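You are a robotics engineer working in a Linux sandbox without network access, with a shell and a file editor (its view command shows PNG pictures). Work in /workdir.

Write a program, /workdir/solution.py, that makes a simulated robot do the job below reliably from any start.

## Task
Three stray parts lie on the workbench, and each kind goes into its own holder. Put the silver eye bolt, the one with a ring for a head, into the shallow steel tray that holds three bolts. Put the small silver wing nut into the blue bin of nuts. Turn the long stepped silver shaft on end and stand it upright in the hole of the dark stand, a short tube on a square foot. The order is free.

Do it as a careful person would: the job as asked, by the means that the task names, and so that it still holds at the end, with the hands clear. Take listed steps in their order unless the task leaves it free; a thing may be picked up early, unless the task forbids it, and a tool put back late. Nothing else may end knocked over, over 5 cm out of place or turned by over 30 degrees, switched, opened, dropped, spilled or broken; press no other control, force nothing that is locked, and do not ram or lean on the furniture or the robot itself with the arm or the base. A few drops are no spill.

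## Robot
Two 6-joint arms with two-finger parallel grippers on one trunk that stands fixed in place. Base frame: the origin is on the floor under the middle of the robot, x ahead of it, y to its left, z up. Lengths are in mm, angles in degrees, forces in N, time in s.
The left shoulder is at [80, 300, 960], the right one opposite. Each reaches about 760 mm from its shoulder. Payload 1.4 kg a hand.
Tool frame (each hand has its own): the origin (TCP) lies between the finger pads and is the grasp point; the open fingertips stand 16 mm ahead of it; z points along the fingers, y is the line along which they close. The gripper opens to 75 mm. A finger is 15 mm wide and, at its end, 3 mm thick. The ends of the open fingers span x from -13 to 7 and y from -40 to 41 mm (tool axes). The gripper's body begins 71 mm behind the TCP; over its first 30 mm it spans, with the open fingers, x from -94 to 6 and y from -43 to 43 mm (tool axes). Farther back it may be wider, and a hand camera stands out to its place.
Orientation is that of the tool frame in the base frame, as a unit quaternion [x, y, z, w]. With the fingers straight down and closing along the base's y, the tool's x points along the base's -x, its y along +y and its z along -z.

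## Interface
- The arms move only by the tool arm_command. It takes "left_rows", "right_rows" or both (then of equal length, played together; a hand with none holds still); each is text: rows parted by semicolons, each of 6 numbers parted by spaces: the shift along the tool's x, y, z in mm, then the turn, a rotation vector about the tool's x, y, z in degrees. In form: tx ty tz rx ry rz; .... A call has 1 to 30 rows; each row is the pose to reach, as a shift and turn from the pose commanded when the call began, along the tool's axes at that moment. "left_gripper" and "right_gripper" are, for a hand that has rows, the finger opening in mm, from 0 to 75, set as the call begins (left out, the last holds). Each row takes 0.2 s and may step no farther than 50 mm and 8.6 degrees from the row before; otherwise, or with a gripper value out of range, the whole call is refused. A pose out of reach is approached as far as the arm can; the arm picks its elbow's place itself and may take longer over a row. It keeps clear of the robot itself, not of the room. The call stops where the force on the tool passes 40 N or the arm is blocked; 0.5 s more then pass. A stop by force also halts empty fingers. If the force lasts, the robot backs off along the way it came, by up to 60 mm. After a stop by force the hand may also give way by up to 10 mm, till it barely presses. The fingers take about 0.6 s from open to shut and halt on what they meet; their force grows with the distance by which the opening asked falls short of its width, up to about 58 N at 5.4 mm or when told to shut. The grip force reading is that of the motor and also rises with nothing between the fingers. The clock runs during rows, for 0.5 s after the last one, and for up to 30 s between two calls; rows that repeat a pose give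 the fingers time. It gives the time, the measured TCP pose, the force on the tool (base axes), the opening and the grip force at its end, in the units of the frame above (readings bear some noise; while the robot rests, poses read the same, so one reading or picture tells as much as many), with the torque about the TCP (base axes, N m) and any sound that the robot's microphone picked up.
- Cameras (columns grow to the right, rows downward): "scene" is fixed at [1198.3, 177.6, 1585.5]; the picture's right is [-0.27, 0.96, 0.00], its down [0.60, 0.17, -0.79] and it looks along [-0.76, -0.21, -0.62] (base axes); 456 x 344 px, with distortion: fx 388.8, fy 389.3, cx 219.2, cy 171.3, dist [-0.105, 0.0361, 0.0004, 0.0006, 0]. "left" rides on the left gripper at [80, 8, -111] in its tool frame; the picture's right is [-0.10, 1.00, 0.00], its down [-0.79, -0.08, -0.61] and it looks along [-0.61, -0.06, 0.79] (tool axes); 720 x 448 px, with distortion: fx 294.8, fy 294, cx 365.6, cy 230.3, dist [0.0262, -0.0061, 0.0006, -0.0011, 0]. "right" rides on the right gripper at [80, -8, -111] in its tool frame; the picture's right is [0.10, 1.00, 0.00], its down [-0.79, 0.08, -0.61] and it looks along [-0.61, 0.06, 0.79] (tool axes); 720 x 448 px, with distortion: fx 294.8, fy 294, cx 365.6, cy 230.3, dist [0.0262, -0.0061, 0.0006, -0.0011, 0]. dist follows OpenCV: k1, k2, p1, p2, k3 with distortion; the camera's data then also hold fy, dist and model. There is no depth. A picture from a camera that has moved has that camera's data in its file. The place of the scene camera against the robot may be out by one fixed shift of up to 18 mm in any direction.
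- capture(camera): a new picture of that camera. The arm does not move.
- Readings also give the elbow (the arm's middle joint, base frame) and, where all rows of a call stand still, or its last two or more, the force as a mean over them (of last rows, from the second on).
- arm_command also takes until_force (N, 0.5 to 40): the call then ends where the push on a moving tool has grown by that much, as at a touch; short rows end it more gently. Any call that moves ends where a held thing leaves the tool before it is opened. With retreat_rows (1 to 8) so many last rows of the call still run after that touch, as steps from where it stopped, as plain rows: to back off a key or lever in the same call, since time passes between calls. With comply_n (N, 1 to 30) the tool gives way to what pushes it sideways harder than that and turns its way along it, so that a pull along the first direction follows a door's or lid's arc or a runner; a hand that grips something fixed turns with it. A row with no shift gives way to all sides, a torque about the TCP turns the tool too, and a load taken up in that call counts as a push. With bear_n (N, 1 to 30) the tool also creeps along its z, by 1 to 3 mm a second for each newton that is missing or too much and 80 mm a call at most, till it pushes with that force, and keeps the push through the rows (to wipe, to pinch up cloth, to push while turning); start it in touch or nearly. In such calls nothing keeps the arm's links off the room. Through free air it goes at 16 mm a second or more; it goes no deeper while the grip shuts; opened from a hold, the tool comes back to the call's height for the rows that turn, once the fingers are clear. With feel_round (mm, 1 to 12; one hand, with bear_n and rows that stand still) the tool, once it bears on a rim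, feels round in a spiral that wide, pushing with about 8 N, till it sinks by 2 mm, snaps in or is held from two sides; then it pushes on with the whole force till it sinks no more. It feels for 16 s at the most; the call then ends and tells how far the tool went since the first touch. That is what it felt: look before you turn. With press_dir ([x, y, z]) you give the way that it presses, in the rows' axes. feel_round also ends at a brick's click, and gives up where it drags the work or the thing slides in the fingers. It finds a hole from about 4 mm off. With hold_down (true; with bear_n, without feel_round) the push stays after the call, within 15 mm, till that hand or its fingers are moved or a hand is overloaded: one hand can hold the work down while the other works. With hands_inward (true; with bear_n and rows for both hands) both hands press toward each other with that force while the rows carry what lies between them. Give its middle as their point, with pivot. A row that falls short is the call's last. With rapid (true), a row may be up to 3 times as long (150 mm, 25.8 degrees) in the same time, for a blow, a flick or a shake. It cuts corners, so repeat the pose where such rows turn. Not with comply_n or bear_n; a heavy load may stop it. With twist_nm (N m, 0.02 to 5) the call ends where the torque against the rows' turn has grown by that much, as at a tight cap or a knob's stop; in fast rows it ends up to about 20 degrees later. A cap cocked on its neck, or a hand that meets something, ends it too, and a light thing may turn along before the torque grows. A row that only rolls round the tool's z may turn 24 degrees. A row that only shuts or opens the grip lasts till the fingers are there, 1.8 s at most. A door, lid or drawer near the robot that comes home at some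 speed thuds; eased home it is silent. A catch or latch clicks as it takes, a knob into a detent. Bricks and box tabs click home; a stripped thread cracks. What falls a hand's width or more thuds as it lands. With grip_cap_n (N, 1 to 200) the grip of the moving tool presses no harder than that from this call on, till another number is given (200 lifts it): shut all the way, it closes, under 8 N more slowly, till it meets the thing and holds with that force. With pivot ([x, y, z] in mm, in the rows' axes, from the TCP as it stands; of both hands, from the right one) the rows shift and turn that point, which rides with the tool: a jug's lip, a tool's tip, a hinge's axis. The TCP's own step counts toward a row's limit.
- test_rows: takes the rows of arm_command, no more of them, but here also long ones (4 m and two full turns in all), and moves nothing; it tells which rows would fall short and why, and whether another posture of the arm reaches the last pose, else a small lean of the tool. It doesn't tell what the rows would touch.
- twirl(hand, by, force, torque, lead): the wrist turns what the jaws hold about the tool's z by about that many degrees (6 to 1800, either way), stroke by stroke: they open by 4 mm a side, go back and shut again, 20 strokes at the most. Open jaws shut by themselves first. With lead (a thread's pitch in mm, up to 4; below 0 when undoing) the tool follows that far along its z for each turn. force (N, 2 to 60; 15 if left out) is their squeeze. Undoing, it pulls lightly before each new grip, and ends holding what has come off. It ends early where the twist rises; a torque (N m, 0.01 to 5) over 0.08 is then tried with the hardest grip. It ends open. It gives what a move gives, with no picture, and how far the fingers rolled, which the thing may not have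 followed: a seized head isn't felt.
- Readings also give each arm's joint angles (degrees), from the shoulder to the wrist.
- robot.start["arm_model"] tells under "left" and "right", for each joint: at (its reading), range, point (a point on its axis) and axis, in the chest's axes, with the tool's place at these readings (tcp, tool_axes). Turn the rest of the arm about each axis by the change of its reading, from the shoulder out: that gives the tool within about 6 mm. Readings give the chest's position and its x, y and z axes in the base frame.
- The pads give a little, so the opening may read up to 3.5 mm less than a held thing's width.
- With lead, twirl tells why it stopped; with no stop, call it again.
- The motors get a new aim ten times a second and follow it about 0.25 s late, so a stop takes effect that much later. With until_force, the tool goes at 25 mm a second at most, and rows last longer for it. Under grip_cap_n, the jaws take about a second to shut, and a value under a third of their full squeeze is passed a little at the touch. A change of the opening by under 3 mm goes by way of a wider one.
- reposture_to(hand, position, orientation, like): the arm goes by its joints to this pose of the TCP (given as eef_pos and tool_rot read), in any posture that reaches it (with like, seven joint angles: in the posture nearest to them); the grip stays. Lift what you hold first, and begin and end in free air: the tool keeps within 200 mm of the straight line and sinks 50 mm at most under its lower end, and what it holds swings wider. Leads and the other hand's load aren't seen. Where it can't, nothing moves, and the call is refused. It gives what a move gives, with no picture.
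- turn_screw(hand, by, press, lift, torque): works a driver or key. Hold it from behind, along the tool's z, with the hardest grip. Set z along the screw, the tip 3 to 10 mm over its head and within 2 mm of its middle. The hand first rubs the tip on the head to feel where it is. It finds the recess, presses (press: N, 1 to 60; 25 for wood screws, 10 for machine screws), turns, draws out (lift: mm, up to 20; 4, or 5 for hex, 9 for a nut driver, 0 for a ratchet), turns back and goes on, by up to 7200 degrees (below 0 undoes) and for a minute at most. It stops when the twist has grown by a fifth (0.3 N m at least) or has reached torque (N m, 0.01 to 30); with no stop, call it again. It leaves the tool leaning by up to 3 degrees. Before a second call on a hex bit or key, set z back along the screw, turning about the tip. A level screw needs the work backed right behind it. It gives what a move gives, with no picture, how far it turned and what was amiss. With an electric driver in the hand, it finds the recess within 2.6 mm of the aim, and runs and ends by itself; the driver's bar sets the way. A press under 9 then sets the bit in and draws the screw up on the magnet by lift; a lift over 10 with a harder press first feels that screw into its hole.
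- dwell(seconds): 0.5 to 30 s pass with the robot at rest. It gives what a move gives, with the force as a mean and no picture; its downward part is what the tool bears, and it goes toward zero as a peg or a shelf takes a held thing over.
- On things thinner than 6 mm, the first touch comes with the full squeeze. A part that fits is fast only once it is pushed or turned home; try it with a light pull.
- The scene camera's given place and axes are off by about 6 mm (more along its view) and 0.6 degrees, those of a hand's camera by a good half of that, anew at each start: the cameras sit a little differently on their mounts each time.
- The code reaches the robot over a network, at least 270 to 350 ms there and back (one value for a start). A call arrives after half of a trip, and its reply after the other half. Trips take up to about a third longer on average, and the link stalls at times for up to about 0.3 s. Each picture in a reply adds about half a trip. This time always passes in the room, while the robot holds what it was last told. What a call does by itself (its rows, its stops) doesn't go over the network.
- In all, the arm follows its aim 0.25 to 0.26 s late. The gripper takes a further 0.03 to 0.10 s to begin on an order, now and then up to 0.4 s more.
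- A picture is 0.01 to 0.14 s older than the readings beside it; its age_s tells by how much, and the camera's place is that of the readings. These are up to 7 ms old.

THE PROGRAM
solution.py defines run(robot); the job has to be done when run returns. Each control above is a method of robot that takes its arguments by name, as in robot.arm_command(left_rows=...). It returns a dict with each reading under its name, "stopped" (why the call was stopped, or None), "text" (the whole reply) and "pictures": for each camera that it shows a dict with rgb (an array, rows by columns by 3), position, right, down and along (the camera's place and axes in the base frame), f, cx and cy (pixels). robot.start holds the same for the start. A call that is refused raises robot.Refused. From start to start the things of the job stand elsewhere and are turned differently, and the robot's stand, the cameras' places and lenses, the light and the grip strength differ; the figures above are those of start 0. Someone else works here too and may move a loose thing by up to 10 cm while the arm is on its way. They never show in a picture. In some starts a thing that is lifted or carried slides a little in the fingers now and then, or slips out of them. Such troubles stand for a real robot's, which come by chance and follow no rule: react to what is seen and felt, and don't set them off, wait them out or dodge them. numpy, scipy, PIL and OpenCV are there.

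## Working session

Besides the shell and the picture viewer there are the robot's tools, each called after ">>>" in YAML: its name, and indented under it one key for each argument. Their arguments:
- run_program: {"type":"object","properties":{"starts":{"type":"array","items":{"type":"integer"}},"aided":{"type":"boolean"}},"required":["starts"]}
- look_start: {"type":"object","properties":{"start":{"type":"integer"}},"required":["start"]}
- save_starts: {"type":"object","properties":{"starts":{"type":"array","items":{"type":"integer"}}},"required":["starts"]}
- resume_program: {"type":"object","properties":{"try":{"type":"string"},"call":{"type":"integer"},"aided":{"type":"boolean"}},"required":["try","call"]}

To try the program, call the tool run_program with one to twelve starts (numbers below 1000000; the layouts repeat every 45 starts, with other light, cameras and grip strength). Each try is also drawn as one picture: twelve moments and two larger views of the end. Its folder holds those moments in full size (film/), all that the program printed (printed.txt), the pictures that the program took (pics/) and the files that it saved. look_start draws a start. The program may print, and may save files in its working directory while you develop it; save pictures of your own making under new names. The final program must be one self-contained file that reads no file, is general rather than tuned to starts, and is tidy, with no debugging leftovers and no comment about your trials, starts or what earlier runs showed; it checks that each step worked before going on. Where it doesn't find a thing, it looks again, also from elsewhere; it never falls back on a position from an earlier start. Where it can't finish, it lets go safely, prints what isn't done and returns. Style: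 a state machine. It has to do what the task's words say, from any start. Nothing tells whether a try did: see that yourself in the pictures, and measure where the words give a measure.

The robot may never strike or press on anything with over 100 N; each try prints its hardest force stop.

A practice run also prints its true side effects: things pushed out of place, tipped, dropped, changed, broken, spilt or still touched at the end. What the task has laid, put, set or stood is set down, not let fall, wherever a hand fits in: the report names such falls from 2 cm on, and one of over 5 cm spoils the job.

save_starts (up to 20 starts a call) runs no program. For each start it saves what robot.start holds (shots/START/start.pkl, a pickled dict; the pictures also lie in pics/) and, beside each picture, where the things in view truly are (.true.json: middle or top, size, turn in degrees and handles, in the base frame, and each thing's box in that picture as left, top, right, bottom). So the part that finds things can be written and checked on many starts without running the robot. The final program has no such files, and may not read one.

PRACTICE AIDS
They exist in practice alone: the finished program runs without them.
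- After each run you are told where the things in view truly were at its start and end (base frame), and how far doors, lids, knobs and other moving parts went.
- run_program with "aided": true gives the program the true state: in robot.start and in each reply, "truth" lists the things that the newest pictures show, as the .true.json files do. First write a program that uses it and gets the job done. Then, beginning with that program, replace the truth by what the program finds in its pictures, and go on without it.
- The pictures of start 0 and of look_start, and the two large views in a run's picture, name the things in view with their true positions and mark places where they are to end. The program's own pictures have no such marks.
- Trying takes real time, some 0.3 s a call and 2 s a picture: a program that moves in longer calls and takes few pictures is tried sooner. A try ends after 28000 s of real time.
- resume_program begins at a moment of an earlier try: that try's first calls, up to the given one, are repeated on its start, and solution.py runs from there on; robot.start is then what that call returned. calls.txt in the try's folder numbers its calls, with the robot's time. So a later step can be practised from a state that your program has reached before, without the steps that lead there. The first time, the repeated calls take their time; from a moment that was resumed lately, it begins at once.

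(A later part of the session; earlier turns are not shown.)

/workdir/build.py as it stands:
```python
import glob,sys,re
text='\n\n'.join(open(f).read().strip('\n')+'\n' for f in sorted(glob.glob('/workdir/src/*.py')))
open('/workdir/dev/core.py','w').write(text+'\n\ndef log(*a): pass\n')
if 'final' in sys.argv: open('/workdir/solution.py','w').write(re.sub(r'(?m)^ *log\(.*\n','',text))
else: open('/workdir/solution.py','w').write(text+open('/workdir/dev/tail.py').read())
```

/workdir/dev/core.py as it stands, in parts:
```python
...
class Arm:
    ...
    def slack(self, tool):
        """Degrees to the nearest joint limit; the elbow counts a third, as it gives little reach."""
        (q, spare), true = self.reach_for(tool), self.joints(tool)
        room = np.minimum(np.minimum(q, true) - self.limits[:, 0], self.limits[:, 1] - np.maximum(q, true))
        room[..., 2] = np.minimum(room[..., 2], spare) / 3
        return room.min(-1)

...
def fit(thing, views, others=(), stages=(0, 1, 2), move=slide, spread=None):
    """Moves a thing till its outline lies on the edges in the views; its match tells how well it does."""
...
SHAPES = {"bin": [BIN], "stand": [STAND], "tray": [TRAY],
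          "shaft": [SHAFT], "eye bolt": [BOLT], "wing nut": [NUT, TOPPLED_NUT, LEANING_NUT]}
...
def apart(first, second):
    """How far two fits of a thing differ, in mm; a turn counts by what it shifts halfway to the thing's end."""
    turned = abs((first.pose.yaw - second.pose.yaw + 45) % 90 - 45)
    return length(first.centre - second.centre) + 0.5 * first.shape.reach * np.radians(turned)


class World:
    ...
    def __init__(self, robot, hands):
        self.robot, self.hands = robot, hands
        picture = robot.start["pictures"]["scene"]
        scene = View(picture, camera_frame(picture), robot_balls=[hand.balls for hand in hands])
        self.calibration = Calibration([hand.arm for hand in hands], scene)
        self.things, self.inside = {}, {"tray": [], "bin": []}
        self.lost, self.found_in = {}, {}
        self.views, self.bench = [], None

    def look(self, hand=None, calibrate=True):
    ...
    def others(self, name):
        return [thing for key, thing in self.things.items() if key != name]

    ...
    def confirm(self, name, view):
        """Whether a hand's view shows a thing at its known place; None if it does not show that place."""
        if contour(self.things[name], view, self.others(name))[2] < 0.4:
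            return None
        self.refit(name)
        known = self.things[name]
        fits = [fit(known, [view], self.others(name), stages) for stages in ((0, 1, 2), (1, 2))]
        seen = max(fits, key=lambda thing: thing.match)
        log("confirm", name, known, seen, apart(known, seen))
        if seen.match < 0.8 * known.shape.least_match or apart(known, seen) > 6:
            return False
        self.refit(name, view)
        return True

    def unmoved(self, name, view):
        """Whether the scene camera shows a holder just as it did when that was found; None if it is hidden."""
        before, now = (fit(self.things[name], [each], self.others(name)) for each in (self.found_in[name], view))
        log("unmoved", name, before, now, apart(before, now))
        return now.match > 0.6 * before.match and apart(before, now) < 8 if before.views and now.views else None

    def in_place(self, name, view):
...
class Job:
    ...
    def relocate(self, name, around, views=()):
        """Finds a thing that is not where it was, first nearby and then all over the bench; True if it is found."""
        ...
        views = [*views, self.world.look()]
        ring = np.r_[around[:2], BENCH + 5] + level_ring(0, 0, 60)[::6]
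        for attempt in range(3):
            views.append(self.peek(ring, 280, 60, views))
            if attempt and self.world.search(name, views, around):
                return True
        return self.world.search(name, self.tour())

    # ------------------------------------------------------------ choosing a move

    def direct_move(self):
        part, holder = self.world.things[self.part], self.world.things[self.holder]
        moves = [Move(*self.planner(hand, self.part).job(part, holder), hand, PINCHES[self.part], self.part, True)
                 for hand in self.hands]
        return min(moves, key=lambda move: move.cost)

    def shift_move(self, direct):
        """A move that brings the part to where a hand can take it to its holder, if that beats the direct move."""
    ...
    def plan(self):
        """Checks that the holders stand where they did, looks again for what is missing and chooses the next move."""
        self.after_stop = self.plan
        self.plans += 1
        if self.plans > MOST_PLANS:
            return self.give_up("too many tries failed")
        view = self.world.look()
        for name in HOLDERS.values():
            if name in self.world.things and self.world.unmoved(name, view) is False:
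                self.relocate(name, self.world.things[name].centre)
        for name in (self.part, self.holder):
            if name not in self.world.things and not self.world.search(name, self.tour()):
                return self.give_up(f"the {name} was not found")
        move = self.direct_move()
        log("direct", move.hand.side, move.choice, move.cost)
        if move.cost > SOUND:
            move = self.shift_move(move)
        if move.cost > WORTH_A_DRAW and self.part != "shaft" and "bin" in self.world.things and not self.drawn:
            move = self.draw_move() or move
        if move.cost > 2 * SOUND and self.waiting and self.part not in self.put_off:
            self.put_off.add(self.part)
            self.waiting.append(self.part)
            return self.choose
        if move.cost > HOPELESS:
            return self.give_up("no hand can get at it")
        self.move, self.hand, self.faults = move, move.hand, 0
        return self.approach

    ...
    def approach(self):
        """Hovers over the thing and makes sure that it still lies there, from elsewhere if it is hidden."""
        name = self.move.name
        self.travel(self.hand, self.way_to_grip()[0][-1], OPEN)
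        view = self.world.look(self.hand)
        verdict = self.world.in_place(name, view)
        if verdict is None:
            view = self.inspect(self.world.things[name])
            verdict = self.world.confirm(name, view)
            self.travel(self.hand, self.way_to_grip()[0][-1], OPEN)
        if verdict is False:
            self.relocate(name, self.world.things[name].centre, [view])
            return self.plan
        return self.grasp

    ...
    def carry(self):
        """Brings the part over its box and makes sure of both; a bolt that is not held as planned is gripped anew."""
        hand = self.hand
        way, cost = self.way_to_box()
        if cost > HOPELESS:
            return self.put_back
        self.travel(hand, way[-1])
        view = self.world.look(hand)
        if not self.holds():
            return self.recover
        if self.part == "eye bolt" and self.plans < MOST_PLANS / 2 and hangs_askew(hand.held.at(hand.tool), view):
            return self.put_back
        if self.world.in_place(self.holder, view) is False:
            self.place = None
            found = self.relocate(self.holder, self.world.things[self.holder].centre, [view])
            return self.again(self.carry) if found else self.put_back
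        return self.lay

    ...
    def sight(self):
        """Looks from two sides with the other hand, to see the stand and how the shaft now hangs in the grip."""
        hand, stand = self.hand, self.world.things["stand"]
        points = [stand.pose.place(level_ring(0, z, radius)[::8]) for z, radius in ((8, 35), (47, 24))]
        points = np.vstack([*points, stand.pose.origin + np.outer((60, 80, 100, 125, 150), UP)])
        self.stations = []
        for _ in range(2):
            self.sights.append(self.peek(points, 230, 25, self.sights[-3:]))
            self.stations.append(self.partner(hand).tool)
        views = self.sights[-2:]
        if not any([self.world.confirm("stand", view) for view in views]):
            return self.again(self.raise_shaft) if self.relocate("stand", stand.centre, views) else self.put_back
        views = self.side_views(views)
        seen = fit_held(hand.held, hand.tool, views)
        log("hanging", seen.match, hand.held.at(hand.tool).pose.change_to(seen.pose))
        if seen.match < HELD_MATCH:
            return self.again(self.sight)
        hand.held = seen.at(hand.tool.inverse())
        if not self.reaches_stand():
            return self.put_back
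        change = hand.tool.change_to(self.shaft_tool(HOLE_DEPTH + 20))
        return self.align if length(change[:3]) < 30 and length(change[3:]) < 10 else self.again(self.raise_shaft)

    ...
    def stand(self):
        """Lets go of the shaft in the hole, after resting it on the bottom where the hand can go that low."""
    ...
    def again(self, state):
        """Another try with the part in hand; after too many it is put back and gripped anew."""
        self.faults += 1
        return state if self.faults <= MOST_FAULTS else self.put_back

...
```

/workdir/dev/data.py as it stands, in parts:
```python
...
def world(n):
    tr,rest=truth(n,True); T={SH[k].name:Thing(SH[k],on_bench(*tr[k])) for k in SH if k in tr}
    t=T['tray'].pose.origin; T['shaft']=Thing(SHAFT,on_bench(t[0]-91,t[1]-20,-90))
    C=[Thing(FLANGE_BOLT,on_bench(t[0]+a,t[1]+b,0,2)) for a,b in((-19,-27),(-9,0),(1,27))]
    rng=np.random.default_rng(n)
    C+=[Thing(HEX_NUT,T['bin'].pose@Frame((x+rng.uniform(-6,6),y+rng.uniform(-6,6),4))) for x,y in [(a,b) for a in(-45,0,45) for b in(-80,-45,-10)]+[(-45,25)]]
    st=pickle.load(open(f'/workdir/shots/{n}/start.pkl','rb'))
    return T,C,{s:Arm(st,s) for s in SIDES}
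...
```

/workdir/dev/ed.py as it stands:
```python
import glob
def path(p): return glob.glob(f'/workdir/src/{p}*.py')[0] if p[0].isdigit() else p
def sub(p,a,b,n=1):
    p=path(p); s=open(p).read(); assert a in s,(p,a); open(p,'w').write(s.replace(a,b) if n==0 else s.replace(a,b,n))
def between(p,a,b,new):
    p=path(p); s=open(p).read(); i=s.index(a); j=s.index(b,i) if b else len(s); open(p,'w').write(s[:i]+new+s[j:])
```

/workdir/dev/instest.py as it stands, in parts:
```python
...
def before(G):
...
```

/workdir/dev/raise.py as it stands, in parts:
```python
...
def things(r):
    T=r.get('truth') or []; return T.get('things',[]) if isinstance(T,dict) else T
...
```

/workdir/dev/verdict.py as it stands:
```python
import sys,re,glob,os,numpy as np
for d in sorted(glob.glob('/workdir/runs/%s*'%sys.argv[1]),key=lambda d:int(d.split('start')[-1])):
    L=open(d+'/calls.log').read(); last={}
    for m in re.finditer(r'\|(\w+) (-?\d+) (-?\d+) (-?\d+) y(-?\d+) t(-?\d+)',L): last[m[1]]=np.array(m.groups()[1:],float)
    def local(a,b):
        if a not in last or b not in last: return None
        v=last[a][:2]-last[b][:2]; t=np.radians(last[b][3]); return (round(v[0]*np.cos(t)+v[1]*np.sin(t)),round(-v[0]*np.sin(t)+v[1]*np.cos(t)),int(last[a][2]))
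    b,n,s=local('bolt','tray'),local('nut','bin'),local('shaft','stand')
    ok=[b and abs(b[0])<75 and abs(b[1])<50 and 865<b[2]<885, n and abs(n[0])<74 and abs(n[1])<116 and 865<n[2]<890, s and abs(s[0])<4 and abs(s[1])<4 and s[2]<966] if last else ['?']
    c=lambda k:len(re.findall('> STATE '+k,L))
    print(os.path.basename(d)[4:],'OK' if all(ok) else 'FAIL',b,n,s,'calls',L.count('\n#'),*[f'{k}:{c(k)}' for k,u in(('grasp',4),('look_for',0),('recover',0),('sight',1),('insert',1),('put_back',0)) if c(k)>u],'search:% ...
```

View /tmp/m.png

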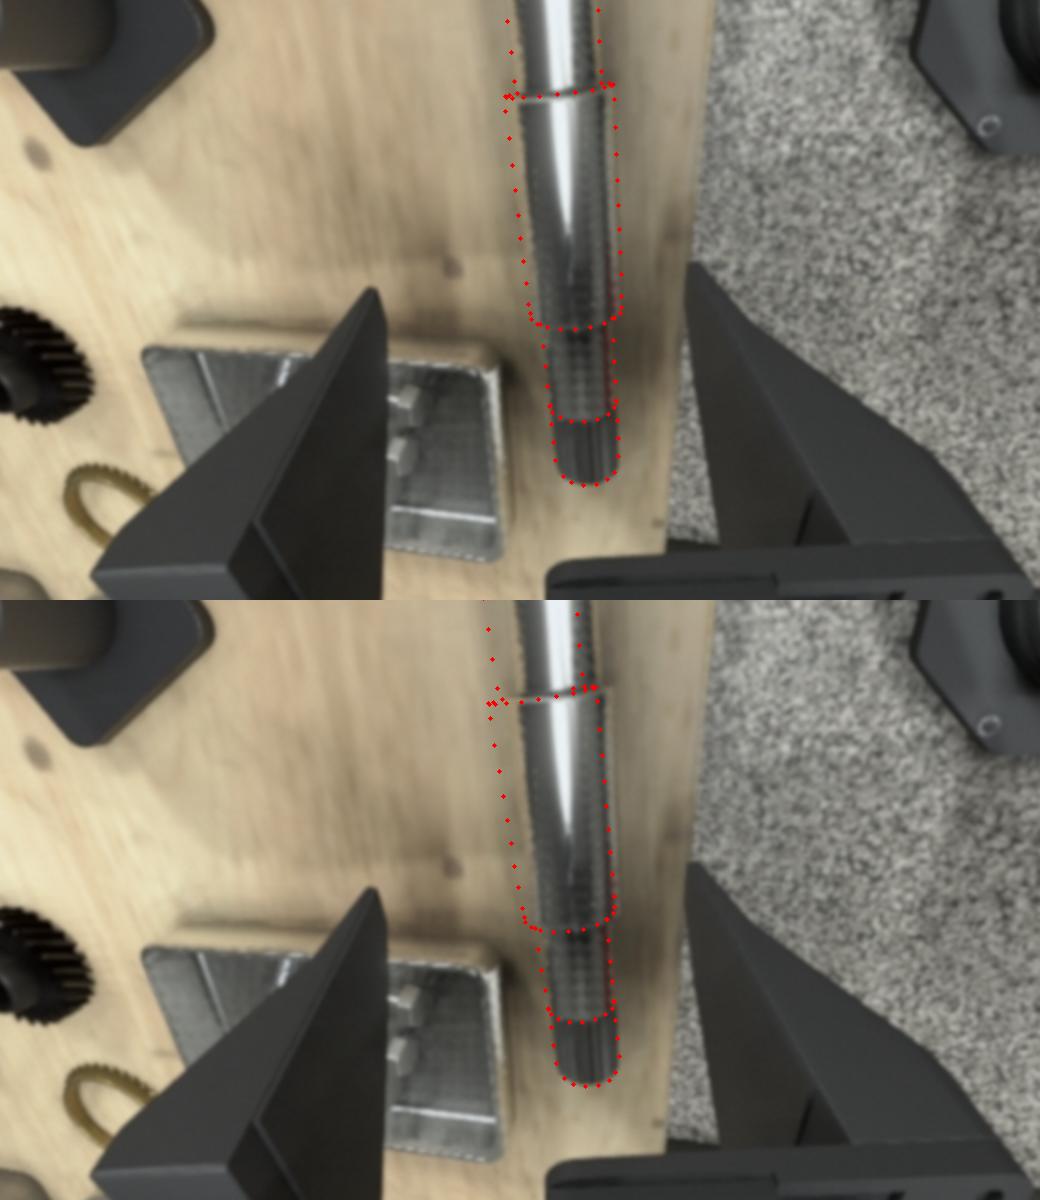

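```bash
cd /workdir && dev/py - <<'E'
from ed import *
sub('65','''        self.lost, self.found_in = {}, {}
''','''        self.lost, self.found_in = {}, {}
        self.slack = dict.fromkeys(SHAPES, 1.0)
''')
sub('65','''        known = self.things[name]
        fits = [fit(known, [view], self.others(name), stages) for stages in ((0, 1, 2), (1, 2))]
        seen = max(fits, key=lambda thing: thing.match)
''','''        known, slack = self.things[name], self.slack[name]
        fits = [fit(known, [view], self.others(name), stages) for stages in ((0, 1, 2), (1, 2), (2,))]
        seen = max(fits, key=lambda thing: thing.match - apart(known, thing) / 120)
''')
sub('65','if seen.match < 0.8 * known.shape.least_match or apart(known, seen) > 6:','if seen.match * slack < 0.8 * known.shape.least_match or apart(known, seen) > 6 * slack:')
sub('65','''        return now.match > 0.6 * before.match and apart(before, now) < 8 if before.views and now.views else None
''','''        if not (before.views and now.views):
            return None
        return bool(now.match * self.slack[name] > 0.6 * before.match and apart(before, now) < 8 * self.slack[name])
''')
sub('70','''    # ------------------------------------------------------------ choosing a move
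''','''    def doubt(self, name, views=()):
        """Looks anew for a thing that seems to have moved; a false alarm makes the later checks of it more lenient."""
        known = self.world.things[name]
        found = self.relocate(name, known.centre, views)
        false_alarm = found and apart(known, self.world.things[name]) < 3
        self.world.slack[name] = self.world.slack[name] + 0.4 if false_alarm else 1.0
        return found

    # ------------------------------------------------------------ choosing a move
''')
sub('70','''                self.relocate(name, self.world.things[name].centre)
''','''                self.doubt(name)
''')
sub('70','self.relocate(name, self.world.things[name].centre, [view])','self.doubt(name, [view])')
sub('70','''            found = self.relocate(self.holder, self.world.things[self.holder].centre, [view])
            return self.again(self.carry) if found else self.put_back
''','''            return self.again(self.carry) if self.doubt(self.holder, [view]) else self.put_back
''')
sub('70','self.relocate("stand", stand.centre, views)','self.doubt("stand", views)')
E
python build.py; grep -h "unmoved" runs/03[2-5]*/calls.log | awk '{print $3, $NF}' | awk '$2>8' | sort | uniq -c | sort -k3 -n | head -40 | tr '\n' ';'; echo; python dev/verdict.py 035; for s in 125 123 120 116; do echo == $s; dev/st 035_start$s | sed -n '/STATE plan eye/,$p' | grep -v "^> found" | cut -c1-130; done
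```

```text
      1 tray 8.08;      1 bin 8.11;      1 tray 8.23;      1 tray 8.32;      1 tray 8.43;      1 tray 9.15;      1 tray 9.56;      1 tray 9.60;      1 stand 9.89;      1 bin 10.19;      1 tray 10.30;      1 bin 10.45;      1 tray 10.45;      1 bin 10.79;      1 bin 10.84;      1 tray 11.18;      1 tray 11.25;      1 tray 11.95;      1 tray 12.27;      1 tray 12.33;      1 tray 13.80;      1 bin 15.10;      1 tray 15.26;      1 tray 17.77;      1 tray 17.78;      1 bin 21.13;      1 tray 22.87;      1 tray 23.74;      1 tray 24.79;      1 tray 25.63;      1 stand 25.95;      1 tray 27.56;      1 tray 30.08;      1 tray 31.53;
start113 FAIL (38, -4, 868) (50, -69, 874) (115, -152, 876) calls 209 search:8 drops ['9', '6']  
start114 OK (45, 2, 868) (-23, 64, 869) (-2, 0, 963) calls 189 search:0 drops ['6', '13']  
start115 OK (51, 0, 868) (-2, 54, 874) (2, 1, 963) calls 201 search:0 drops ['6', '3']  
start116 OK (44, 0, 868) (-3, 38, 869) (1, 1, 963) calls 220 grasp:6 search:0 drops ['7', '32']  
start117 OK (42, -3, 868) (-49, -75, 871) (-1, 0, 963) calls 198 grasp:5 search:0 drops ['8', '19']  
start118 OK (43, 1, 868) (-10, 51, 874) (0, 1, 963) calls 173 search:0 drops ['8', '10']  
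start119 OK (41, -3, 868) (-5, -57, 874) (0, 0, 963) calls 199 grasp:5 look_for:1 recover:1 search:1 drops ['8', '3']  TRACE
start120 OK (42, -4, 868) (-54, -4, 871) (-1, 0, 963) calls 233 grasp:6 search:0 drops ['8', '16']  
start121 OK (45, 3, 868) (-43, -83, 871) (0, 1, 963) calls 201 search:0 drops ['6', '5']  
start123 OK (37, -1, 868) (-26, -8, 874) (0, 1, 963) calls 245 grasp:6 look_for:2 recover:1 search:2 drops ['8', '8']  TRACE
start124 OK (37, 0, 868) (29, 63, 874) (0, 0, 963) calls 172 search:0 drops ['9', '2']  
start125 OK (40, -2, 868) (-25, -85, 874) (2, -1, 963) calls 344 grasp:5 sight:2 insert:3 search:3 drops ['10', '5']  
== 125
> STATE plan eye bolt
> direct left [24.3 -34.2 14.2 0. 0. 39.3 -6.7 53.6 35.9 -26.7 -10.6] 6.36
> width 6.50
> STATE carry eye bolt
> in hand 0.44
> drop 10.47
> STATE check_box eye bolt
> lies in [658.2 241.5 876.5] <658.4 239.9 866 y65 m0.32 v1> <660.8 257.5 866 y-88 m0.22 v1> <630.5 220.5 866 y173 m0.21 v1>
> STATE plan wing nut
> direct right [0. -28.3 45.5 0. 0. -21.7 -11.5 18. 52.5 1.3 7.3] 3.05
> search wing nut None
> search wing nut <562.9 152.2 867 y59 m0.27 v4>
> STATE plan wing nut
> direct left [0. -47.4 16.9 0. 0. 16.5 -42.2 -7.8 58.4 -13.2 29.2] 14.93
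> shift right 0.13 left [0. 187.6 15.2 0. 0. -40.6 -100.5 -7.6] 7.69
> width 37.00
> STATE set_aside wing nut
> STATE let_lie wing nut
> lies <521.9 54.2 867 y56 m0.23 v2>
> STATE plan wing nut
> direct right [0. -6.9 28.5 0. 0. -24.6 -83.4 5.9 16.1 6.6 6.6] 1.26
> width 11.40
> STATE carry wing nut
> drop 5.80
> STATE check_box wing nut
> lies in [547.8 -108.3 876.8] <550.3 -108.8 871 y7 m0.32 v1> <552.9 -109.0 874 y-3 m0.22 v1> <555.5 -112.6 869 y55 m0.23 v1>
> STATE plan shaft
> direct left None inf
> shift left 0.00 left [72.2 -0.7 13.5 2.1 0. -9.8 -82.3 0. ] 2.11
> search shaft <530.4 225.7 876 y-90 m0.36 v4>
> STATE plan shaft
> direct left None inf
> shift left 0.00 left [71.3 -0.6 11.9 2. 0. -11.3 -82.3 -0.8] 2.11
> width 24.90
> STATE drag shaft
> STATE let_lie shaft
> lies <519.8 147.0 876 y-90 m0.33 v3>
> STATE plan shaft
> direct left [2.8 179.6 -7.2 -0.4 1.6 165.7 -0.4 -0.1] 0.04
> width 32.10
> STATE raise_shaft shaft
> stand [165.7 -2.4 -3.7] 0.00
> STATE sight shaft
> held 0.18/28 0.10/5 0.28/-10 0.27/-10 0.27/-10 0.11/-26 0.11/-41 0.10/-43 0.06/-60 0.18/28 0.09/5 0.27/-10 0.27/-10 0.27/-10 0.1
> hanging 0.28 [2.4 -0.4 -10.4 0.1 2.2 0. ]
> stand [165.7 -1.9 -4.1] 0.00
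> over [-0.3 0.1 -1.3 -0.2 -0.5 -0.1] 0.27 [-0.8 -0. 4.5 -0.5 -0.4 0. ]
> foot [-0.8 -0.5 53.5]
> STATE insert shaft
> enter [-2.4 -0. 50.6]
> tremble [-5.6 0.7 41.3]
> enter [-6.3 0.6 39.7]
> tremble [-5.8 -0. 39.6]
> over [0.5 -0.1 -1.9 0.2 0.6 0.1] 0.27 [-0.9 -2. -1. -0.1 0.2 -0. ]
> foot [-0.7 -2.5 49. ]
> over [-0.2 -0. -2. 0.2 0.1 -0.2] 0.26 [0.8 0.4 0.5 -0.2 0.1 -0. ]
> foot [0.9 -0.2 50.5]
> STATE insert shaft
> enter [1.3 0.3 37.9]
> tremble [5.3 0.9 38.1]
> enter [5.2 0.6 37.4]
> tremble [5.4 0.6 37.7]
> STATE sight shaft
> held 0.15/35 0.12/21 0.26/-3 0.26/-3 0.26/-3 0.26/-3 0.26/-2 0.11/-39 0.11/-33 0.15/35 0.12/21 0.26/-3 0.26/-3 0.26/-3 0.26/-3 0
> hanging 0.26 [1. 7.1 -2.2 0.3 -0.8 -0. ]
> stand [165.1 -13.2 -2.2] 0.00
> over [-0.7 0.1 -5.5 0.1 0.5 -0.1] 0.31 [-2.4 -5.7 0.7 0.8 -0. 0. ]
> foot [-0.7 -4.6 54.2]
> over [0.4 -0. -1.2 0.5 0.7 -0.1] 0.28 [-0.2 -1.3 1. 0.3 -0.2 0. ]
> foot [1.1 -1.6 50.3]
> over [0.2 0.4 -1. 0.1 0.8 -0.1] 0.27 [-0.2 -0.6 -0. -0.1 0.1 -0. ]
> foot [0.7 -1.4 49.1]
> over [0.5 0.7 0.4 0.1 0.5 -0.1] 0.27 [-0.1 0.3 -1. 0.1 -0.2 0. ]
> foot [0.7 -0.4 46.6]
> STATE insert shaft
> enter [-1.5 0.8 32.1]
> down [-0.1 0. 1.6]
> STATE stand shaft
> borne [-2.8 0.5 -7.5]
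> STATE check_stand shaft
> standing 0.26 [-2.5 0.3 -0.4 -0.1 1. 0. ]
> STATE finish None
== 123
> STATE plan eye bolt
> direct left [13. 190.6 21.6 0. 0. 40. 6.5 68. 9.3 -27.5 -19.4] 1.93
> width 6.50
#32 l n 10 pos [543.9, 40.9, 926.7] w 0.0 43.9 stopped in row 10 (left hand): the held thing left the tool; the commanded pose is 
> TROUBLE Traceback (most recent call last):
 raise Stopped(self.reply["stopped"])
<run_path>.Stopped: stopped in row 10 (left hand): the held thing left the tool; the commanded pose is now the measured one
> STATE recover eye bolt
> STATE look_for eye bolt
> search eye bolt <534.7 11.4 864 y95 m0.45 v3>
> STATE plan eye bolt
> direct left [14. 188.1 23.6 0. 0. 40.1 6.5 68.4 10.4 -28.5 -16. ] 2.03
> width 0.00
> STATE look_for eye bolt
> search eye bolt <545.0 -63.3 864 y97 m0.45 v3>
> STATE plan eye bolt
> direct left [18. 187. 35.4 0. 0. 40.1 6.2 66.9 23.1 -24.2 -6.5] 2.43
> width 6.50
> STATE carry eye bolt
> in hand 0.31
> drop 8.29
> STATE check_box eye bolt
> lies in [661. 206.1 874.3] <662.6 205.1 866 y-119 m0.39 v1> <658.7 209.8 866 y-119 m0.29 v1> <648.8 194.0 866 y171 m0.20 v1>
> STATE plan wing nut
> direct right [0. -3.6 37. 0. 0. -23.3 -11.1 -38.4 52.5 5.9 6.5] 1.56
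> width 11.30
> STATE carry wing nut
> drop 8.91
> STATE check_box wing nut
> lies in [662.2 -173.6 879.9] <665.8 -176.4 871 y-45 m0.33 v1> <667.5 -178.9 874 y-18 m0.22 v1> <672.3 -173.2 869 y118 m0.25 v1>
> STATE plan shaft
> direct left None inf
> shift left 0.00 left [59.2 0.3 18.7 2.4 0. -10.7 -81.2 -1. ] 2.13
> width 25.10
> STATE drag shaft
> STATE let_lie shaft
> lies <522.2 95.8 876 y-90 m0.27 v3>
> STATE plan shaft
> direct left [2.6 179.9 -6.6 -0. 0.1 158.8 -2.7 -8.2] 0.00
> width 32.30
> STATE raise_shaft shaft
> stand [158.8 -6.9 -8.7] 0.00
> STATE sight shaft
> held 0.11/23 0.32/-13 0.32/-13 0.32/-13 0.32/-13 0.09/-29 0.12/-44 0.12/-43 0.08/-66 0.08/24 0.17/-13 0.32/-13 0.32/-13 0.32/-13
> hanging 0.32 [3.2 -1.6 -12.5 0.3 -0.9 0. ]
> stand [159. -6.8 -2.7] 0.00
> over [0.1 -0.3 7.4 -0.4 -0.9 -0. ] 0.30 [-0.4 -1.2 2.8 -0.1 -0.2 0. ]
> foot [-1.9 -0.3 43.3]
> over [0.1 -0.4 -1. -0.1 -0.5 -0.3] 0.28 [0.8 -0.3 1.4 -0.3 -0.3 0. ]
> foot [0.3 -0.2 50.3]
> STATE insert shaft
> enter [-0.9 1.1 44.5]
> tremble [-1.5 3. 41.1]
> enter [-2.2 1.9 39.7]
> tremble [-4.3 3.2 29.5]
> down [1.7 -0. 24.5]
> down [2.4 0.1 12.5]
> down [3.1 -0.3 0.3]
> STATE stand shaft
> borne [2.6 0.9 -4.5]
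> STATE check_stand shaft
> standing 0.27 [0. 0.5 0.8 0.2 0.5 -0. ]
> STATE finish None
== 120
> STATE plan eye bolt
> direct left [22. -38.3 28.7 0. 0. 37.9 -6.6 57.8 38.9 -34.6 -15.4] 10.22
> shift left 1.39 left [0. -0.2 26.7 0. 0. 30.1 -22.1 -2.6] 4.27
> width 31.00
> STATE set_aside eye bolt
> STATE let_lie eye bolt
> lies <590.3 89.9 864 y-4 m0.38 v3>
> STATE plan eye bolt
> direct left [4.7 -10.5 31.6 0. 0. 38. -6.8 59.3 37.9 -31.5 -21.8] 2.17
> width 6.40
> STATE carry eye bolt
> in hand 0.32
> drop 8.76
> STATE check_box eye bolt
> lies in [709.7 243.4 874.8] <709.3 240.2 866 y63 m0.45 v1> <706.2 241.3 866 y74 m0.29 v1> <683.5 262.1 866 y178 m0.25 v1>
> STATE plan wing nut
> direct left [0. -46.7 50.2 0. 0. -14.6 20.1 -87.6 49.3 25.6 40.5] 36.15
> shift right 2.18 left [0. 182.4 42.3 0. 0. -89.7 -13.9 -50.9] 11.45
> shift left 12.90 left [0. 181.8 42.5 0. 0. -86.3 -15.6 -52.6] 6.92
> width 37.00
> STATE set_aside wing nut
> STATE let_lie wing nut
> lies <568.4 100.3 867 y10 m0.27 v3>
> STATE plan wing nut
> direct right [0. 2.4 46.5 0. 0. -26.4 -8.9 87.3 9.8 -31.4 18.2] 7.74
> width 11.60
> STATE carry wing nut
> drop 16.33
> STATE check_box wing nut
> lies in [639.8 -90.4 887.3] <618.2 -100.4 874 y-5 m0.20 v1> <645.6 -118.7 874 y10 m0.18 v1> <646.7 -122.3 869 y169 m0.22 v1>
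> STATE plan shaft
> direct left None inf
> shift left 0.00 left [63. -1.6 27.9 9.8 0. -19.7 -72.9 3.8] 4.87
> width 25.10
> STATE drag shaft
> STATE let_lie shaft
> lies <565.4 154.3 876 y-86 m0.27 v3>
> STATE plan shaft
> direct left [1.9 179.6 -6.2 -7.6 2. 171.2 -5.6 -3.3] 0.42
> width 32.80
> STATE raise_shaft shaft
> stand [171. -5.8 -9. ] 0.00
> STATE sight shaft
> held 0.11/30 0.25/-5 0.27/-5 0.27/-5 0.27/-5 0.17/-18 0.13/-50 0.12/-49 0.13/-49 0.11/31 0.26/-5 0.26/-5 0.26/-5 0.26/-5 0.17/-1
> hanging 0.27 [-2.6 0.2 -4.8 0.8 0.1 -0. ]
> stand [171.1 -7.4 -1.7] 0.00
> over [0.2 0.1 -2. -0.4 0.1 0.1] 0.29 [-0.1 -0. 0.1 0.1 0.2 0. ]
> foot [-0.5 0.6 50.1]
> STATE insert shaft
> enter [-1.9 0.2 26. ]
> down [0.2 -0.5 0.4]
> STATE stand shaft
> borne [-1.5 -0.6 -4.7]
> STATE check_stand shaft
> standing 0.25 [-1.1 -0.7 0.3 -0.1 0. 0. ]
> STATE finish None
== 116
> STATE plan eye bolt
> direct left [22.2 -38.1 28.4 0. 0. 39.1 -6.8 59.9 35.7 -30.5 -11.4] 9.44
> shift left 1.89 left [0. -0.5 30.2 0. 0. 37.6 -19.3 1.6] 4.48
> width 31.20
> STATE set_aside eye bolt
> STATE let_lie eye bolt
> lies <602.4 41.2 864 y3 m0.40 v3>
> STATE plan eye bolt
> direct left [5.7 -16.9 36. 0. 0. 38.9 -6.8 57.5 48.2 -28.4 -14.9] 2.70
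> width 6.30
> STATE carry eye bolt
> in hand 0.42
> drop 7.56
> STATE check_box eye bolt
> lies in [710.2 191.3 873.6] <711.3 193.3 866 y68 m0.35 v1> <694.0 200.4 866 y177 m0.25 v1> <688.6 183.3 866 y163 m0.23 v1>
> STATE plan wing nut
> direct left [0. 154.5 35.7 0. 0. 21.5 -110.6 -10.7 54.7 -42.9 30.6] 53.34
> shift right 21.95 left [0. 175.8 30.9 0. 0. 16.4 25.5 -1.5] 2.08
> draw 26.84 [-32. -8. -19.]:7.9 [-32. -8. 0.]:13.1 [-32. -8. 19.]:7.9 [-9. -32. -19.]:15.2 [-9. -32. 0.]:16.4 [-9. -32. 19.]:10.7
> width 2.80
> STATE drag wing nut
> STATE let_lie wing nut
> lies <705.0 -147.9 860 y166 m0.43 v3>
> STATE plan wing nut
> direct right [0. 207.4 29.2 0. 0. -12.4 24.4 -13.7 42.8 20.1 30. ] 11.21
> shift right 7.00 right [0. 176.7 37.6 0. 0. 4.9 -93.1 -95.7] 5.36
> width 13.20
> STATE carry wing nut
> drop 32.32
> STATE check_box wing nut
> lies in [710.2 -175.5 903.3] <700.6 -188.9 869 y-130 m0.36 v1> <743.3 -170.2 874 y-70 m0.11 v1> <706.0 -137.1 871 y-104 m0.21 v1
> STATE plan shaft
> direct left None inf
> shift left 0.00 left [63.6 0.3 35.1 5.7 0. -13.2 -77.2 4.2] 3.29
> width 25.00
> STATE drag shaft
> STATE let_lie shaft
> lies <569.2 98.3 876 y-86 m0.28 v3>
> STATE plan shaft
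> direct left [2.8 179.7 -7.8 -3.7 1.3 164.7 -7.5 -0.8] 0.10
> width 32.40
> STATE raise_shaft shaft
> stand [163.9 -1.9 -2.1] 0.00
> STATE sight shaft
> held 0.13/28 0.29/-9 0.28/-9 0.28/-9 0.28/-9 0.14/-25 0.17/-27 0.08/-37 0.10/-64 0.13/28 0.29/-9 0.28/-9 0.28/-9 0.29/-9 0.18/-2
> hanging 0.29 [-0.3 0.8 -9.4 0.5 1.7 -0. ]
> stand [163.9 -7.5 -8. ] 0.00
> over [0.6 -0.2 0.7 -0. -0.2 0.1] 0.25 [-1.1 -0.4 2.2 0. -1. 0. ]
> foot [-0.4 -0.2 49.2]
> STATE insert shaft
> enter [-2.4 0.3 29. ]
> down [0. -1.3 0.5]
> STATE stand shaft
> borne [-1. -0.5 -4.9]
> STATE check_stand shaft
> standing 0.27 [0.4 -0.7 0.4 -0. 0.1 -0. ]
> STATE finish None
```

```bash
cd /workdir && grep -H "unmoved" runs/03[2-5]*/calls.log | sed -E 's/runs.//; s/.calls.log:> unmoved//' | awk '$NF>8' | sed -E 's/ 860//g' | cut -c1-120; grep -h unmoved runs/03[2-5]*/calls.log | wc -l; grep -n "is False\|is True" src/*.py; grep -n "def length" -A3 src/10_geometry.py
```

```text
032_start100 tray <620.7 197.6 y1 m0.35 v1> <595.1 195.5 y-7 m0.21 v1> 31.53
032_start100 stand <701.5 63.8 y12 m0.42 v1> <702.6 65.9 y0 m0.34 v1> 9.89
032_start101 tray <619.9 195.5 y1 m0.33 v1> <615.6 191.4 y-7 m0.19 v1> 12.27
032_start101 tray <620.4 196.6 y-179 m0.34 v1> <624.5 188.2 y-172 m0.34 v1> 15.26
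032_start101 tray <620.9 196.8 y-179 m0.34 v1> <625.3 191.2 y-174 m0.34 v1> 11.25
032_start107 tray <620.5 253.2 y0 m0.38 v1> <628.4 256.2 y-2 m0.31 v1> 10.45
032_start152 tray <620.2 257.5 y1 m0.37 v1> <619.3 248.6 y0 m0.28 v1> 9.15
032_start43 bin <623.4 -97.4 y88 m0.54 v1> <622.1 -102.3 y90 m0.57 v1> 8.11
032_start71 stand <701.5 68.4 y50 m0.40 v1> <696.8 92.7 y52 m0.05 v1> 25.95
032_start96 tray <620.2 249.7 y1 m0.35 v1> <620.7 239.6 y3 m0.32 v1> 11.95
032_start96 bin <599.1 -155.5 y-50 m0.49 v1> <596.7 -164.7 y-51 m0.47 v1> 10.19
032_start96 bin <599.4 -155.4 y-50 m0.49 v1> <597.6 -165.0 y-51 m0.45 v1> 10.79
032_start96 bin <599.5 -155.2 y-50 m0.49 v1> <597.7 -164.8 y-51 m0.44 v1> 10.84
032_start96 bin <599.4 -155.4 y-50 m0.49 v1> <596.8 -164.5 y-51 m0.47 v1> 10.45
032_start98 tray <621.0 150.5 y-1 m0.34 v1> <633.5 150.9 y1 m0.30 v1> 13.80
034_start103 tray <626.6 253.6 y-2 m0.35 v1> <619.2 254.3 y1 m0.38 v1> 9.56
034_start103 tray <626.8 253.6 y-2 m0.35 v1> <620.3 248.8 y-0 m0.00 v0> 9.60
034_start103 tray <626.4 253.4 y-3 m0.35 v1> <621.5 254.1 y2 m0.35 v1> 8.32
034_start104 tray <625.9 204.3 y1 m0.37 v1> <619.2 200.2 y0 m0.00 v0> 8.08
034_start105 tray <616.7 148.7 y-0 m0.37 v1> <600.7 148.0 y-3 m0.31 v1> 17.78
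034_start106 bin <651.6 -252.7 y75 m0.52 v1> <664.8 -254.9 y74 m0.47 v1> 15.10
034_start108 tray <604.5 203.5 y-10 m0.17 v1> <618.9 199.7 y-0 m0.00 v0> 22.87
034_start108 tray <603.5 204.2 y-10 m0.17 v1> <618.9 199.7 y-0 m0.00 v0> 23.74
034_start108 tray <603.3 204.6 y-11 m0.16 v1> <619.0 199.7 y0 m0.00 v0> 24.79
034_start108 tray <602.3 205.2 y-13 m0.17 v1> <619.0 199.7 y0 m0.00 v0> 27.56
034_start108 tray <603.6 205.2 y-11 m0.16 v1> <619.3 194.0 y2 m0.29 v1> 30.08
034_start108 tray <602.2 203.4 y-11 m0.17 v1> <619.0 199.7 y0 m0.00 v0> 25.63
034_start108 tray <603.3 205.3 y-12 m0.16 v1> <613.0 199.3 y-4 m0.20 v1> 17.77
034_start110 tray <619.6 251.6 y1 m0.37 v1> <631.7 251.6 y0 m0.36 v1> 12.33
035_start114 tray <621.7 204.9 y3 m0.34 v1> <618.7 199.3 y0 m0.00 v0> 8.43
035_start120 bin <634.0 -61.8 y81 m0.48 v1> <653.7 -64.8 y81 m0.48 v1> 21.13
035_start121 tray <620.0 250.6 y0 m0.34 v1> <626.7 257.3 y-2 m0.31 v1> 11.18
035_start125 tray <620.1 245.4 y1 m0.29 v1> <613.1 241.1 y-1 m0.26 v1> 10.30
035_start125 tray <619.9 244.7 y1 m0.29 v1> <622.1 250.1 y-2 m0.29 v1> 8.23
683
src/70_job.py:267:            if name in self.world.things and self.world.unmoved(name, view) is False:
src/70_job.py:304:        if verdict is False:
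src/70_job.py:421:        if self.world.in_place(self.holder, view) is False:
23:def length(vectors):
24-    return np.linalg.norm(vectors, axis=-1)
25-
26-
```

```bash
cd /workdir && dev/py - <<'E'
from ed import *
sub('65','''        if not (before.views and now.views):
            return None
        return bool(now.match * self.slack[name] > 0.6 * before.match and apart(before, now) < 8 * self.slack[name])
''','''        if now.views and now.match * self.slack[name] < 0.6 * before.match:
            return False
        return True if before.views and now.views and apart(before, now) < 8 else None
''')
sub('65','''just as it did when that was found; None if it is hidden."""''','''just as it did when that was found; None if it cannot tell."""''')
E
python build.py; grep -H "confirm" runs/03[2-5]*/calls.log | sed -E 's/runs.//; s/.calls.log:> confirm//' | awk '$NF>3.5' | grep -v start113 | cut -c1-120; grep -h confirm runs/03[2-5]*/calls.log | wc -l
```

```text
032_start100 wing nut <572.1 -2.5 867 y171 m0.35 v4> <565.2 7.3 867 y172 m0.14 v1> 12.31
032_start100 wing nut <540.4 62.9 867 y176 m0.27 v5> <539.5 64.3 867 y162 m0.23 v1> 5.36
032_start100 wing nut <532.6 31.4 867 y-160 m0.24 v2> <531.2 30.0 867 y-142 m0.31 v1> 7.06
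032_start100 shaft <528.6 176.1 876 y-90 m0.32 v5> <531.3 175.7 876 y-91 m0.29 v1> 4.48
032_start100 shaft <518.9 97.1 876 y-90 m0.30 v2> <522.6 96.6 876 y-87 m0.30 v1> 6.12
032_start100 shaft <519.3 97.2 876 y-90 m0.35 v3> <521.5 97.2 876 y-88 m0.34 v1> 3.70
032_start101 shaft <529.8 176.9 876 y-90 m0.32 v5> <532.5 174.9 876 y-90 m0.25 v1> 3.53
032_start101 wing nut <587.3 130.7 867 y-174 m0.31 v5> <586.9 130.2 867 y173 m0.32 v1> 4.36
032_start101 wing nut <535.1 38.0 867 y-176 m0.28 v2> <534.3 35.9 867 y-171 m0.25 v1> 3.68
032_start152 wing nut <525.8 -26.4 867 y145 m0.31 v5> <525.3 -26.9 867 y155 m0.29 v1> 3.57
032_start44 shaft <532.0 177.2 876 y-90 m0.34 v5> <534.5 177.5 876 y-92 m0.27 v1> 4.98
032_start71 shaft <570.1 100.4 876 y-85 m0.30 v3> <573.6 101.8 876 y-83 m0.27 v1> 5.95
032_start91 shaft <529.5 176.9 876 y-90 m0.32 v5> <531.4 176.5 876 y-91 m0.27 v1> 3.57
032_start96 eye bolt <542.3 9.9 864 y-176 m0.43 v2> <536.1 0.4 864 y-180 m0.06 v1> 12.84
032_start96 wing nut <608.5 74.2 867 y44 m0.31 v5> <608.0 73.2 867 y35 m0.30 v1> 3.52
032_start96 shaft <528.9 227.2 876 y-90 m0.33 v5> <526.3 227.0 876 y-91 m0.29 v1> 4.18
032_start98 eye bolt <512.6 10.1 864 y-0 m0.38 v5> <512.1 5.4 864 y-26 m0.12 v1> 15.37
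032_start98 shaft <519.7 53.5 876 y-91 m0.32 v3> <521.9 53.8 876 y-89 m0.26 v1> 3.60
034_start102 wing nut <508.7 46.7 867 y16 m0.33 v5> <491.7 49.1 867 y16 m0.04 v1> 17.20
034_start102 wing nut <608.2 40.4 867 y39 m0.34 v4> <606.5 36.9 867 y42 m0.23 v1> 4.52
034_start102 shaft <530.8 228.0 876 y-90 m0.31 v5> <533.1 226.6 876 y-91 m0.36 v1> 3.70
034_start103 wing nut <589.4 94.3 867 y160 m0.31 v5> <602.9 97.3 867 y169 m0.02 v1> 16.39
034_start105 shaft <529.2 126.9 876 y-90 m0.33 v5> <531.5 126.8 876 y-91 m0.28 v1> 3.70
034_start106 shaft <579.8 176.8 876 y-90 m0.30 v5> <582.9 178.9 876 y-91 m0.27 v1> 5.65
034_start106 shaft <571.0 102.5 876 y-85 m0.26 v3> <573.5 103.9 876 y-84 m0.25 v1> 4.09
034_start108 shaft <517.6 97.0 876 y-91 m0.26 v2> <521.4 97.4 876 y-89 m0.29 v1> 6.08
034_start108 shaft <519.3 97.2 876 y-90 m0.32 v3> <521.7 97.1 876 y-89 m0.29 v1> 3.99
034_start110 wing nut <522.9 10.4 867 y-175 m0.31 v5> <522.5 9.9 867 y173 m0.27 v1> 3.83
034_start110 shaft <518.2 147.6 876 y-90 m0.29 v3> <520.3 147.5 876 y-89 m0.27 v1> 3.51
034_start111 wing nut <616.7 72.1 867 y100 m0.29 v5> <611.1 64.6 867 y105 m0.03 v1> 10.82
034_start111 shaft <529.4 177.3 876 y-90 m0.32 v5> <525.9 177.6 876 y-92 m0.27 v1> 5.39
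034_start112 wing nut <619.9 26.2 867 y-166 m0.26 v3> <618.8 24.9 867 y-179 m0.28 v1> 5.23
034_start43 eye bolt <592.6 38.5 864 y-6 m0.33 v3> <590.6 58.3 864 y-8 m0.06 v1> 20.58
034_start43 wing nut <595.1 37.4 867 y-176 m0.24 v3> <594.6 35.3 867 y-169 m0.26 v1> 4.13
034_start88 shaft <578.4 176.9 876 y-91 m0.28 v5> <580.7 177.3 876 y-90 m0.27 v1> 3.64
035_start114 wing nut <519.9 20.4 867 y126 m0.35 v5> <520.1 21.0 867 y113 m0.38 v1> 4.33
035_start115 shaft <529.5 178.3 876 y-90 m0.35 v5> <531.6 178.2 876 y-92 m0.31 v1> 3.76
035_start116 wing nut <565.0 -5.5 867 y171 m0.32 v5> <564.5 -6.3 867 y-179 m0.32 v1> 3.88
035_start116 shaft <569.4 98.2 876 y-86 m0.28 v3> <572.4 99.1 876 y-83 m0.27 v1> 5.65
035_start116 stand <700.5 69.4 860 y50 m0.48 v5> <699.8 73.0 860 y50 m0.43 v1> 3.85
035_start119 eye bolt <572.5 57.0 864 y2 m0.37 v3> <573.8 60.6 864 y-3 m0.41 v1> 5.86
035_start119 shaft <579.4 177.4 876 y-90 m0.33 v5> <583.3 179.3 876 y-90 m0.21 v1> 4.42
035_start119 shaft <563.5 101.4 876 y-90 m0.28 v3> <566.6 101.2 876 y-88 m0.27 v1> 4.60
035_start120 wing nut <568.3 100.1 867 y10 m0.27 v3> <567.1 99.4 867 y-2 m0.22 v1> 4.87
035_start120 shaft <578.9 226.3 876 y-90 m0.36 v5> <581.8 227.8 876 y-90 m0.25 v1> 3.78
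035_start120 stand <748.5 94.1 860 y17 m0.46 v5> <745.9 96.7 860 y18 m0.38 v1> 3.91
035_start121 shaft <529.7 227.5 876 y-90 m0.35 v5> <532.1 227.8 876 y-92 m0.34 v1> 4.41
035_start121 shaft <522.6 152.8 876 y-90 m0.36 v3> <524.7 152.5 876 y-88 m0.32 v1> 3.73
035_start123 shaft <530.2 176.2 876 y-90 m0.36 v5> <532.4 175.9 876 y-92 m0.30 v1> 3.96
035_start125 wing nut <608.2 69.4 867 y69 m0.32 v5> <613.2 69.1 867 y65 m0.03 v1> 6.15
035_start125 shaft <530.2 225.5 876 y-90 m0.35 v5> <524.4 225.3 876 y-94 m0.27 v1> 9.76
035_start125 shaft <530.3 225.7 876 y-90 m0.36 v4> <533.2 225.6 876 y-89 m0.30 v1> 3.63
277
```

```bash
cd /workdir && cat src/60_motion.py; cat dev/rs; cat dev/tail.py | head -90
```

```text
# ---------------------------------------------------------------- moving

class Stopped(Exception):
    """A move was refused or ended early."""


class Hand:
    """Drives one soft arm along joint paths, leading it by what a load pulls it down."""

    STIFFNESS = np.radians([80, 80, 80, 10, 10, 10]) * 1000
    FRICTION = np.array([0.25, 0.7, -0.5, -0.45, -0.35, 0.33])
    MOST_SAG, LEAST_ELBOW = 65, 6

    def __init__(self, robot, side):
        self.robot, self.side = robot, side
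        self.arm = Arm(robot.start, side)
        self.reply = robot.start
        self.command = self.arm.read(self.reply)
        self.goal = self.q
        self.trim = np.zeros(6)
        self.held, self.weight = None, 0.0

    @property
    def q(self):
        return self.arm.joints(self.arm.read(self.reply))

    @property
    def tool(self):
        return self.arm.true_tool(self.q)

    @property
    def width(self):
        return self.reply[self.side + "_gripper_width"]

    @property
    def balls(self):
        return self.arm.balls(self.tool, self.width)

    def sag(self, q):
        """Degrees by which each joint gives way to the load."""
        if not self.weight:
            return 0.0
        load = Frame(self.held.centre)
        moved = self.arm.tool(q[..., None, :] + 0.01 * np.eye(6)) @ load
        drop = (self.arm.tool(q) @ load).origin[..., 2:] - moved.origin[..., 2]
        return self.weight * drop / np.radians(0.01) / self.STIFFNESS

    def within_limits(self, q):
        q = with_elbow(q, np.maximum(q[..., 2:3], self.LEAST_ELBOW))
        return np.clip(q, self.arm.limits[:, 0] + 0.5, self.arm.limits[:, 1] - 0.5)

    def play(self, aims, opening=None, force=FULL_FORCE):
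        """Aims at joint vectors in turn: as rows, or one by one where the load's sag would count as a block."""
        aims = self.within_limits(aims)
        poses = self.arm.tool(aims)
        sags = length(self.arm.tool(aims + self.sag(aims)).origin - poses.origin)
        count = np.argmax(np.r_[sags > self.MOST_SAG, True])
        for first in range(0, count, 30):
            self.send_rows(poses[first:min(first + 30, count)], opening, force)
        for pose in poses[count:]:
            if length(self.command.change_to(pose)) > 0.01:
                self.send_pose(pose)

    def send_rows(self, poses, opening, force):
        rows = self.command.inverse() @ poses
        text = "; ".join(" ".join(f"{value:.3f}" for value in row) for row in np.c_[rows.origin, spin_of(rows.axes)])
        grip = {} if opening is None else {self.side + "_gripper": float(opening), "grip_cap_n": force}
        self.send(self.robot.arm_command, poses[-1], **{self.side + "_rows": text}, **grip)
        if "out of reach" in self.reply["text"]:
            self.send_pose(poses[-1])

    def send_pose(self, pose):
        self.send(self.robot.reposture_to, pose, hand=self.side, position=pose.origin.tolist(),
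                  orientation=Rotation.from_matrix(pose.axes).as_quat().tolist(),
                  like=list(self.reply[self.side + "_joint angles"]))

    def send(self, control, command, **arguments):
        try:
            self.reply = control(**arguments)
        except self.robot.Refused as refusal:
            raise Stopped(refusal) from refusal
        self.command = command
        if self.reply["stopped"]:
            raise Stopped(self.reply["stopped"])

    def spaced(self, corners, step):
        """Joint vectors along straight joint moves through the corners, one for each row."""
        rows = []
        for first, second in zip(corners, corners[1:]):
            tools = self.arm.tool(np.linspace(first, second, 9))
            change = tools[:-1].change_to(tools[1:])
            count = 8 * max(length(change[:, :3]).max() / step, length(change[:, 3:]).max() / min(7, step / 3))
            rows.extend(np.linspace(first, second, int(count) + 2)[1:])
        return np.array(rows)

    def aim(self, q):
        return q + self.trim - self.sag(q)

    def follow(self, path, step=35, opening=None):
        """Moves through joint vectors, about step mm a row."""
        aims = self.spaced([self.arm.joints(self.command), *self.aim(self.spaced([self.goal, *path], step))], step + 5)
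        self.goal = path[-1]
        self.play(np.vstack([aims, aims[-1]]), opening)

    def move(self, tools, step=15):
        """Moves through one or more true tool poses."""
        self.follow(self.arm.true_joints(tools).reshape(-1, 6), step)

    def miss(self):
        """Shift and turn from the tool's pose to its goal."""
        return self.arm.tool(self.q).change_to(self.arm.tool(self.goal))

    def steady(self):
        """Waits a moment while the tool reads far above its goal."""
        for _ in range(3):
            if self.miss()[2] > -20:
                break
            self.fingers(None)

    def correct(self, gain=0.8, share=(1, 1, 1, 0.5, 0.5, 0.5)):
        """Aims further beyond the goal by what the tool misses it."""
        miss = np.clip(self.miss() * share, -20, 20)
        self.trim += gain * (self.arm.joints(self.arm.tool(self.q).nudged(miss)) - self.q)

    def settle(self, tolerance=1.2, tries=4):
        for _ in range(tries):
            if length(self.miss() * (1, 1, 0.4, 0.7, 0.7, 0.7)) < tolerance:
                break
            self.correct()
            self.play(np.tile(self.aim(self.goal), (2, 1)))

    def tremble(self, side):
        """A dying tremor about the aim, slanting to one side, which frees the joints from their friction."""
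        sway = self.FRICTION * (side, 1, 1, 1, side, side)
        self.play(self.aim(self.goal) + np.outer((2.2, -1.9, 1.5, -1.1, 0.6, 0, 0), sway))

    def fingers(self, opening, force=FULL_FORCE):
        self.play(np.tile(self.arm.joints(self.command), (5, 1)), opening, force)

    def bear(self, weight):
        """Takes up a load's weight or gives it off, without leaving the place."""
        self.weight = weight
        self.follow([self.goal], 20)

    def relax(self):
        """Makes the present pose the goal, so that the arm presses on nothing."""
        self.trim = np.zeros(6)
        self.goal = self.q
        self.follow([self.goal])

    def resume(self):
        """Takes up the present pose anew after a stop, which leaves the robot's own aim unknown."""
        self.trim, self.goal = np.zeros(6), self.q
        self.send_pose(self.arm.tool(self.within_limits(self.aim(self.goal))))
#!/bin/bash
# rs [RUN CALL [STATE]] : choose checkpoint to resume; no args clears
cd /workdir; sed -i '/^RESUME/d;/^STATE/d' dev/config.py
if [ -n "$1" ]; then f=$(ls -t $PWD/runs/$1/ck/$(printf %03d $2)_${3:-*}.pkl | tail -1); echo "RESUME='$f'" >> dev/config.py; echo $f; fi
python build.py


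import sys, os, io, pickle, traceback; sys.path.insert(0,'/workdir/dev')
from proxy import Proxy
CONFIG={}; exec(open('/workdir/dev/config.py').read(),CONFIG)
def show(a):
    if isinstance(a,Thing): return f"<{a.centre[0]:.1f} {a.centre[1]:.1f} {a.centre[2]:.0f} y{a.pose.yaw:.0f} m{a.match:.2f} v{len(a.views)}>"
    if isinstance(a,(float,np.floating)): return f"{a:.2f}"
    return a
def named():
    G=globals(); d={k:v for k,v in G.items() if isinstance(v,(Shape,Pinch)) or (isinstance(v,type) and v.__module__==Job.__module__)}
    d.update({'P:'+k:v for k,v in PINCHES.items()}); d['PROXY']=PROXY; return d
def checkpoint(job,state):
    ids={id(v):k for k,v in named().items()}; os.makedirs('ck',exist_ok=True)
    big={id(getattr(v,a)):a for v in job.world.views+job.world.calibration.views for a in ('rgb','depth','wood')}
    class P(pickle.Pickler):
        def persistent_id(s,o):
            if id(o) in big:
                f=os.path.abspath(f'ck/a{id(o)}.npz')
                if not os.path.exists(f): np.savez_compressed(f,o)
                return f
            return ids.get(id(o))
    with open(f'ck/{PROXY.count():03d}_{state}.pkl','wb') as f: P(f).dump((job,state))
def restore(path):
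    d=named()
    class U(pickle.Unpickler):
        def persistent_load(s,k): return np.load(k)['arr_0'] if k.startswith('/') else d[k]
    return U(open(path,'rb')).load()
def log(*a):
    PROXY.note('>',*map(show,a))
    if a[0]=='STATE':
        if PROXY.count()>CONFIG.get('CAP',420): PROXY.note('> CAP'); raise KeyboardInterrupt
        if a[1]==CONFIG.get('STOP') and PROXY.count()>PROXY.base: raise KeyboardInterrupt
        if a[1] not in('survey','rise'): checkpoint(JOB,a[1])
    if 'hook' in CONFIG: CONFIG['hook'](globals(),*a)
def run(robot):
    global PROXY,JOB
    PROXY=Proxy(robot)
    try:
        if CONFIG.get('RESUME'):
            PROXY.base=int(os.path.basename(CONFIG['RESUME'])[:3]); JOB,state=restore(CONFIG['RESUME']); JOB.rise=getattr(JOB,CONFIG.get('STATE') or state)
            for h in JOB.hands: h.reply=robot.start
        else:
            JOB=Job(PROXY)
            if CONFIG.get('ORDER'): JOB.waiting=list(CONFIG['ORDER'])
        if 'before' in CONFIG: CONFIG['before'](globals())
        JOB.run()
    except KeyboardInterrupt: pass
    except Exception: PROXY.note(traceback.format_exc()); raise
    finally: PROXY.save()
```

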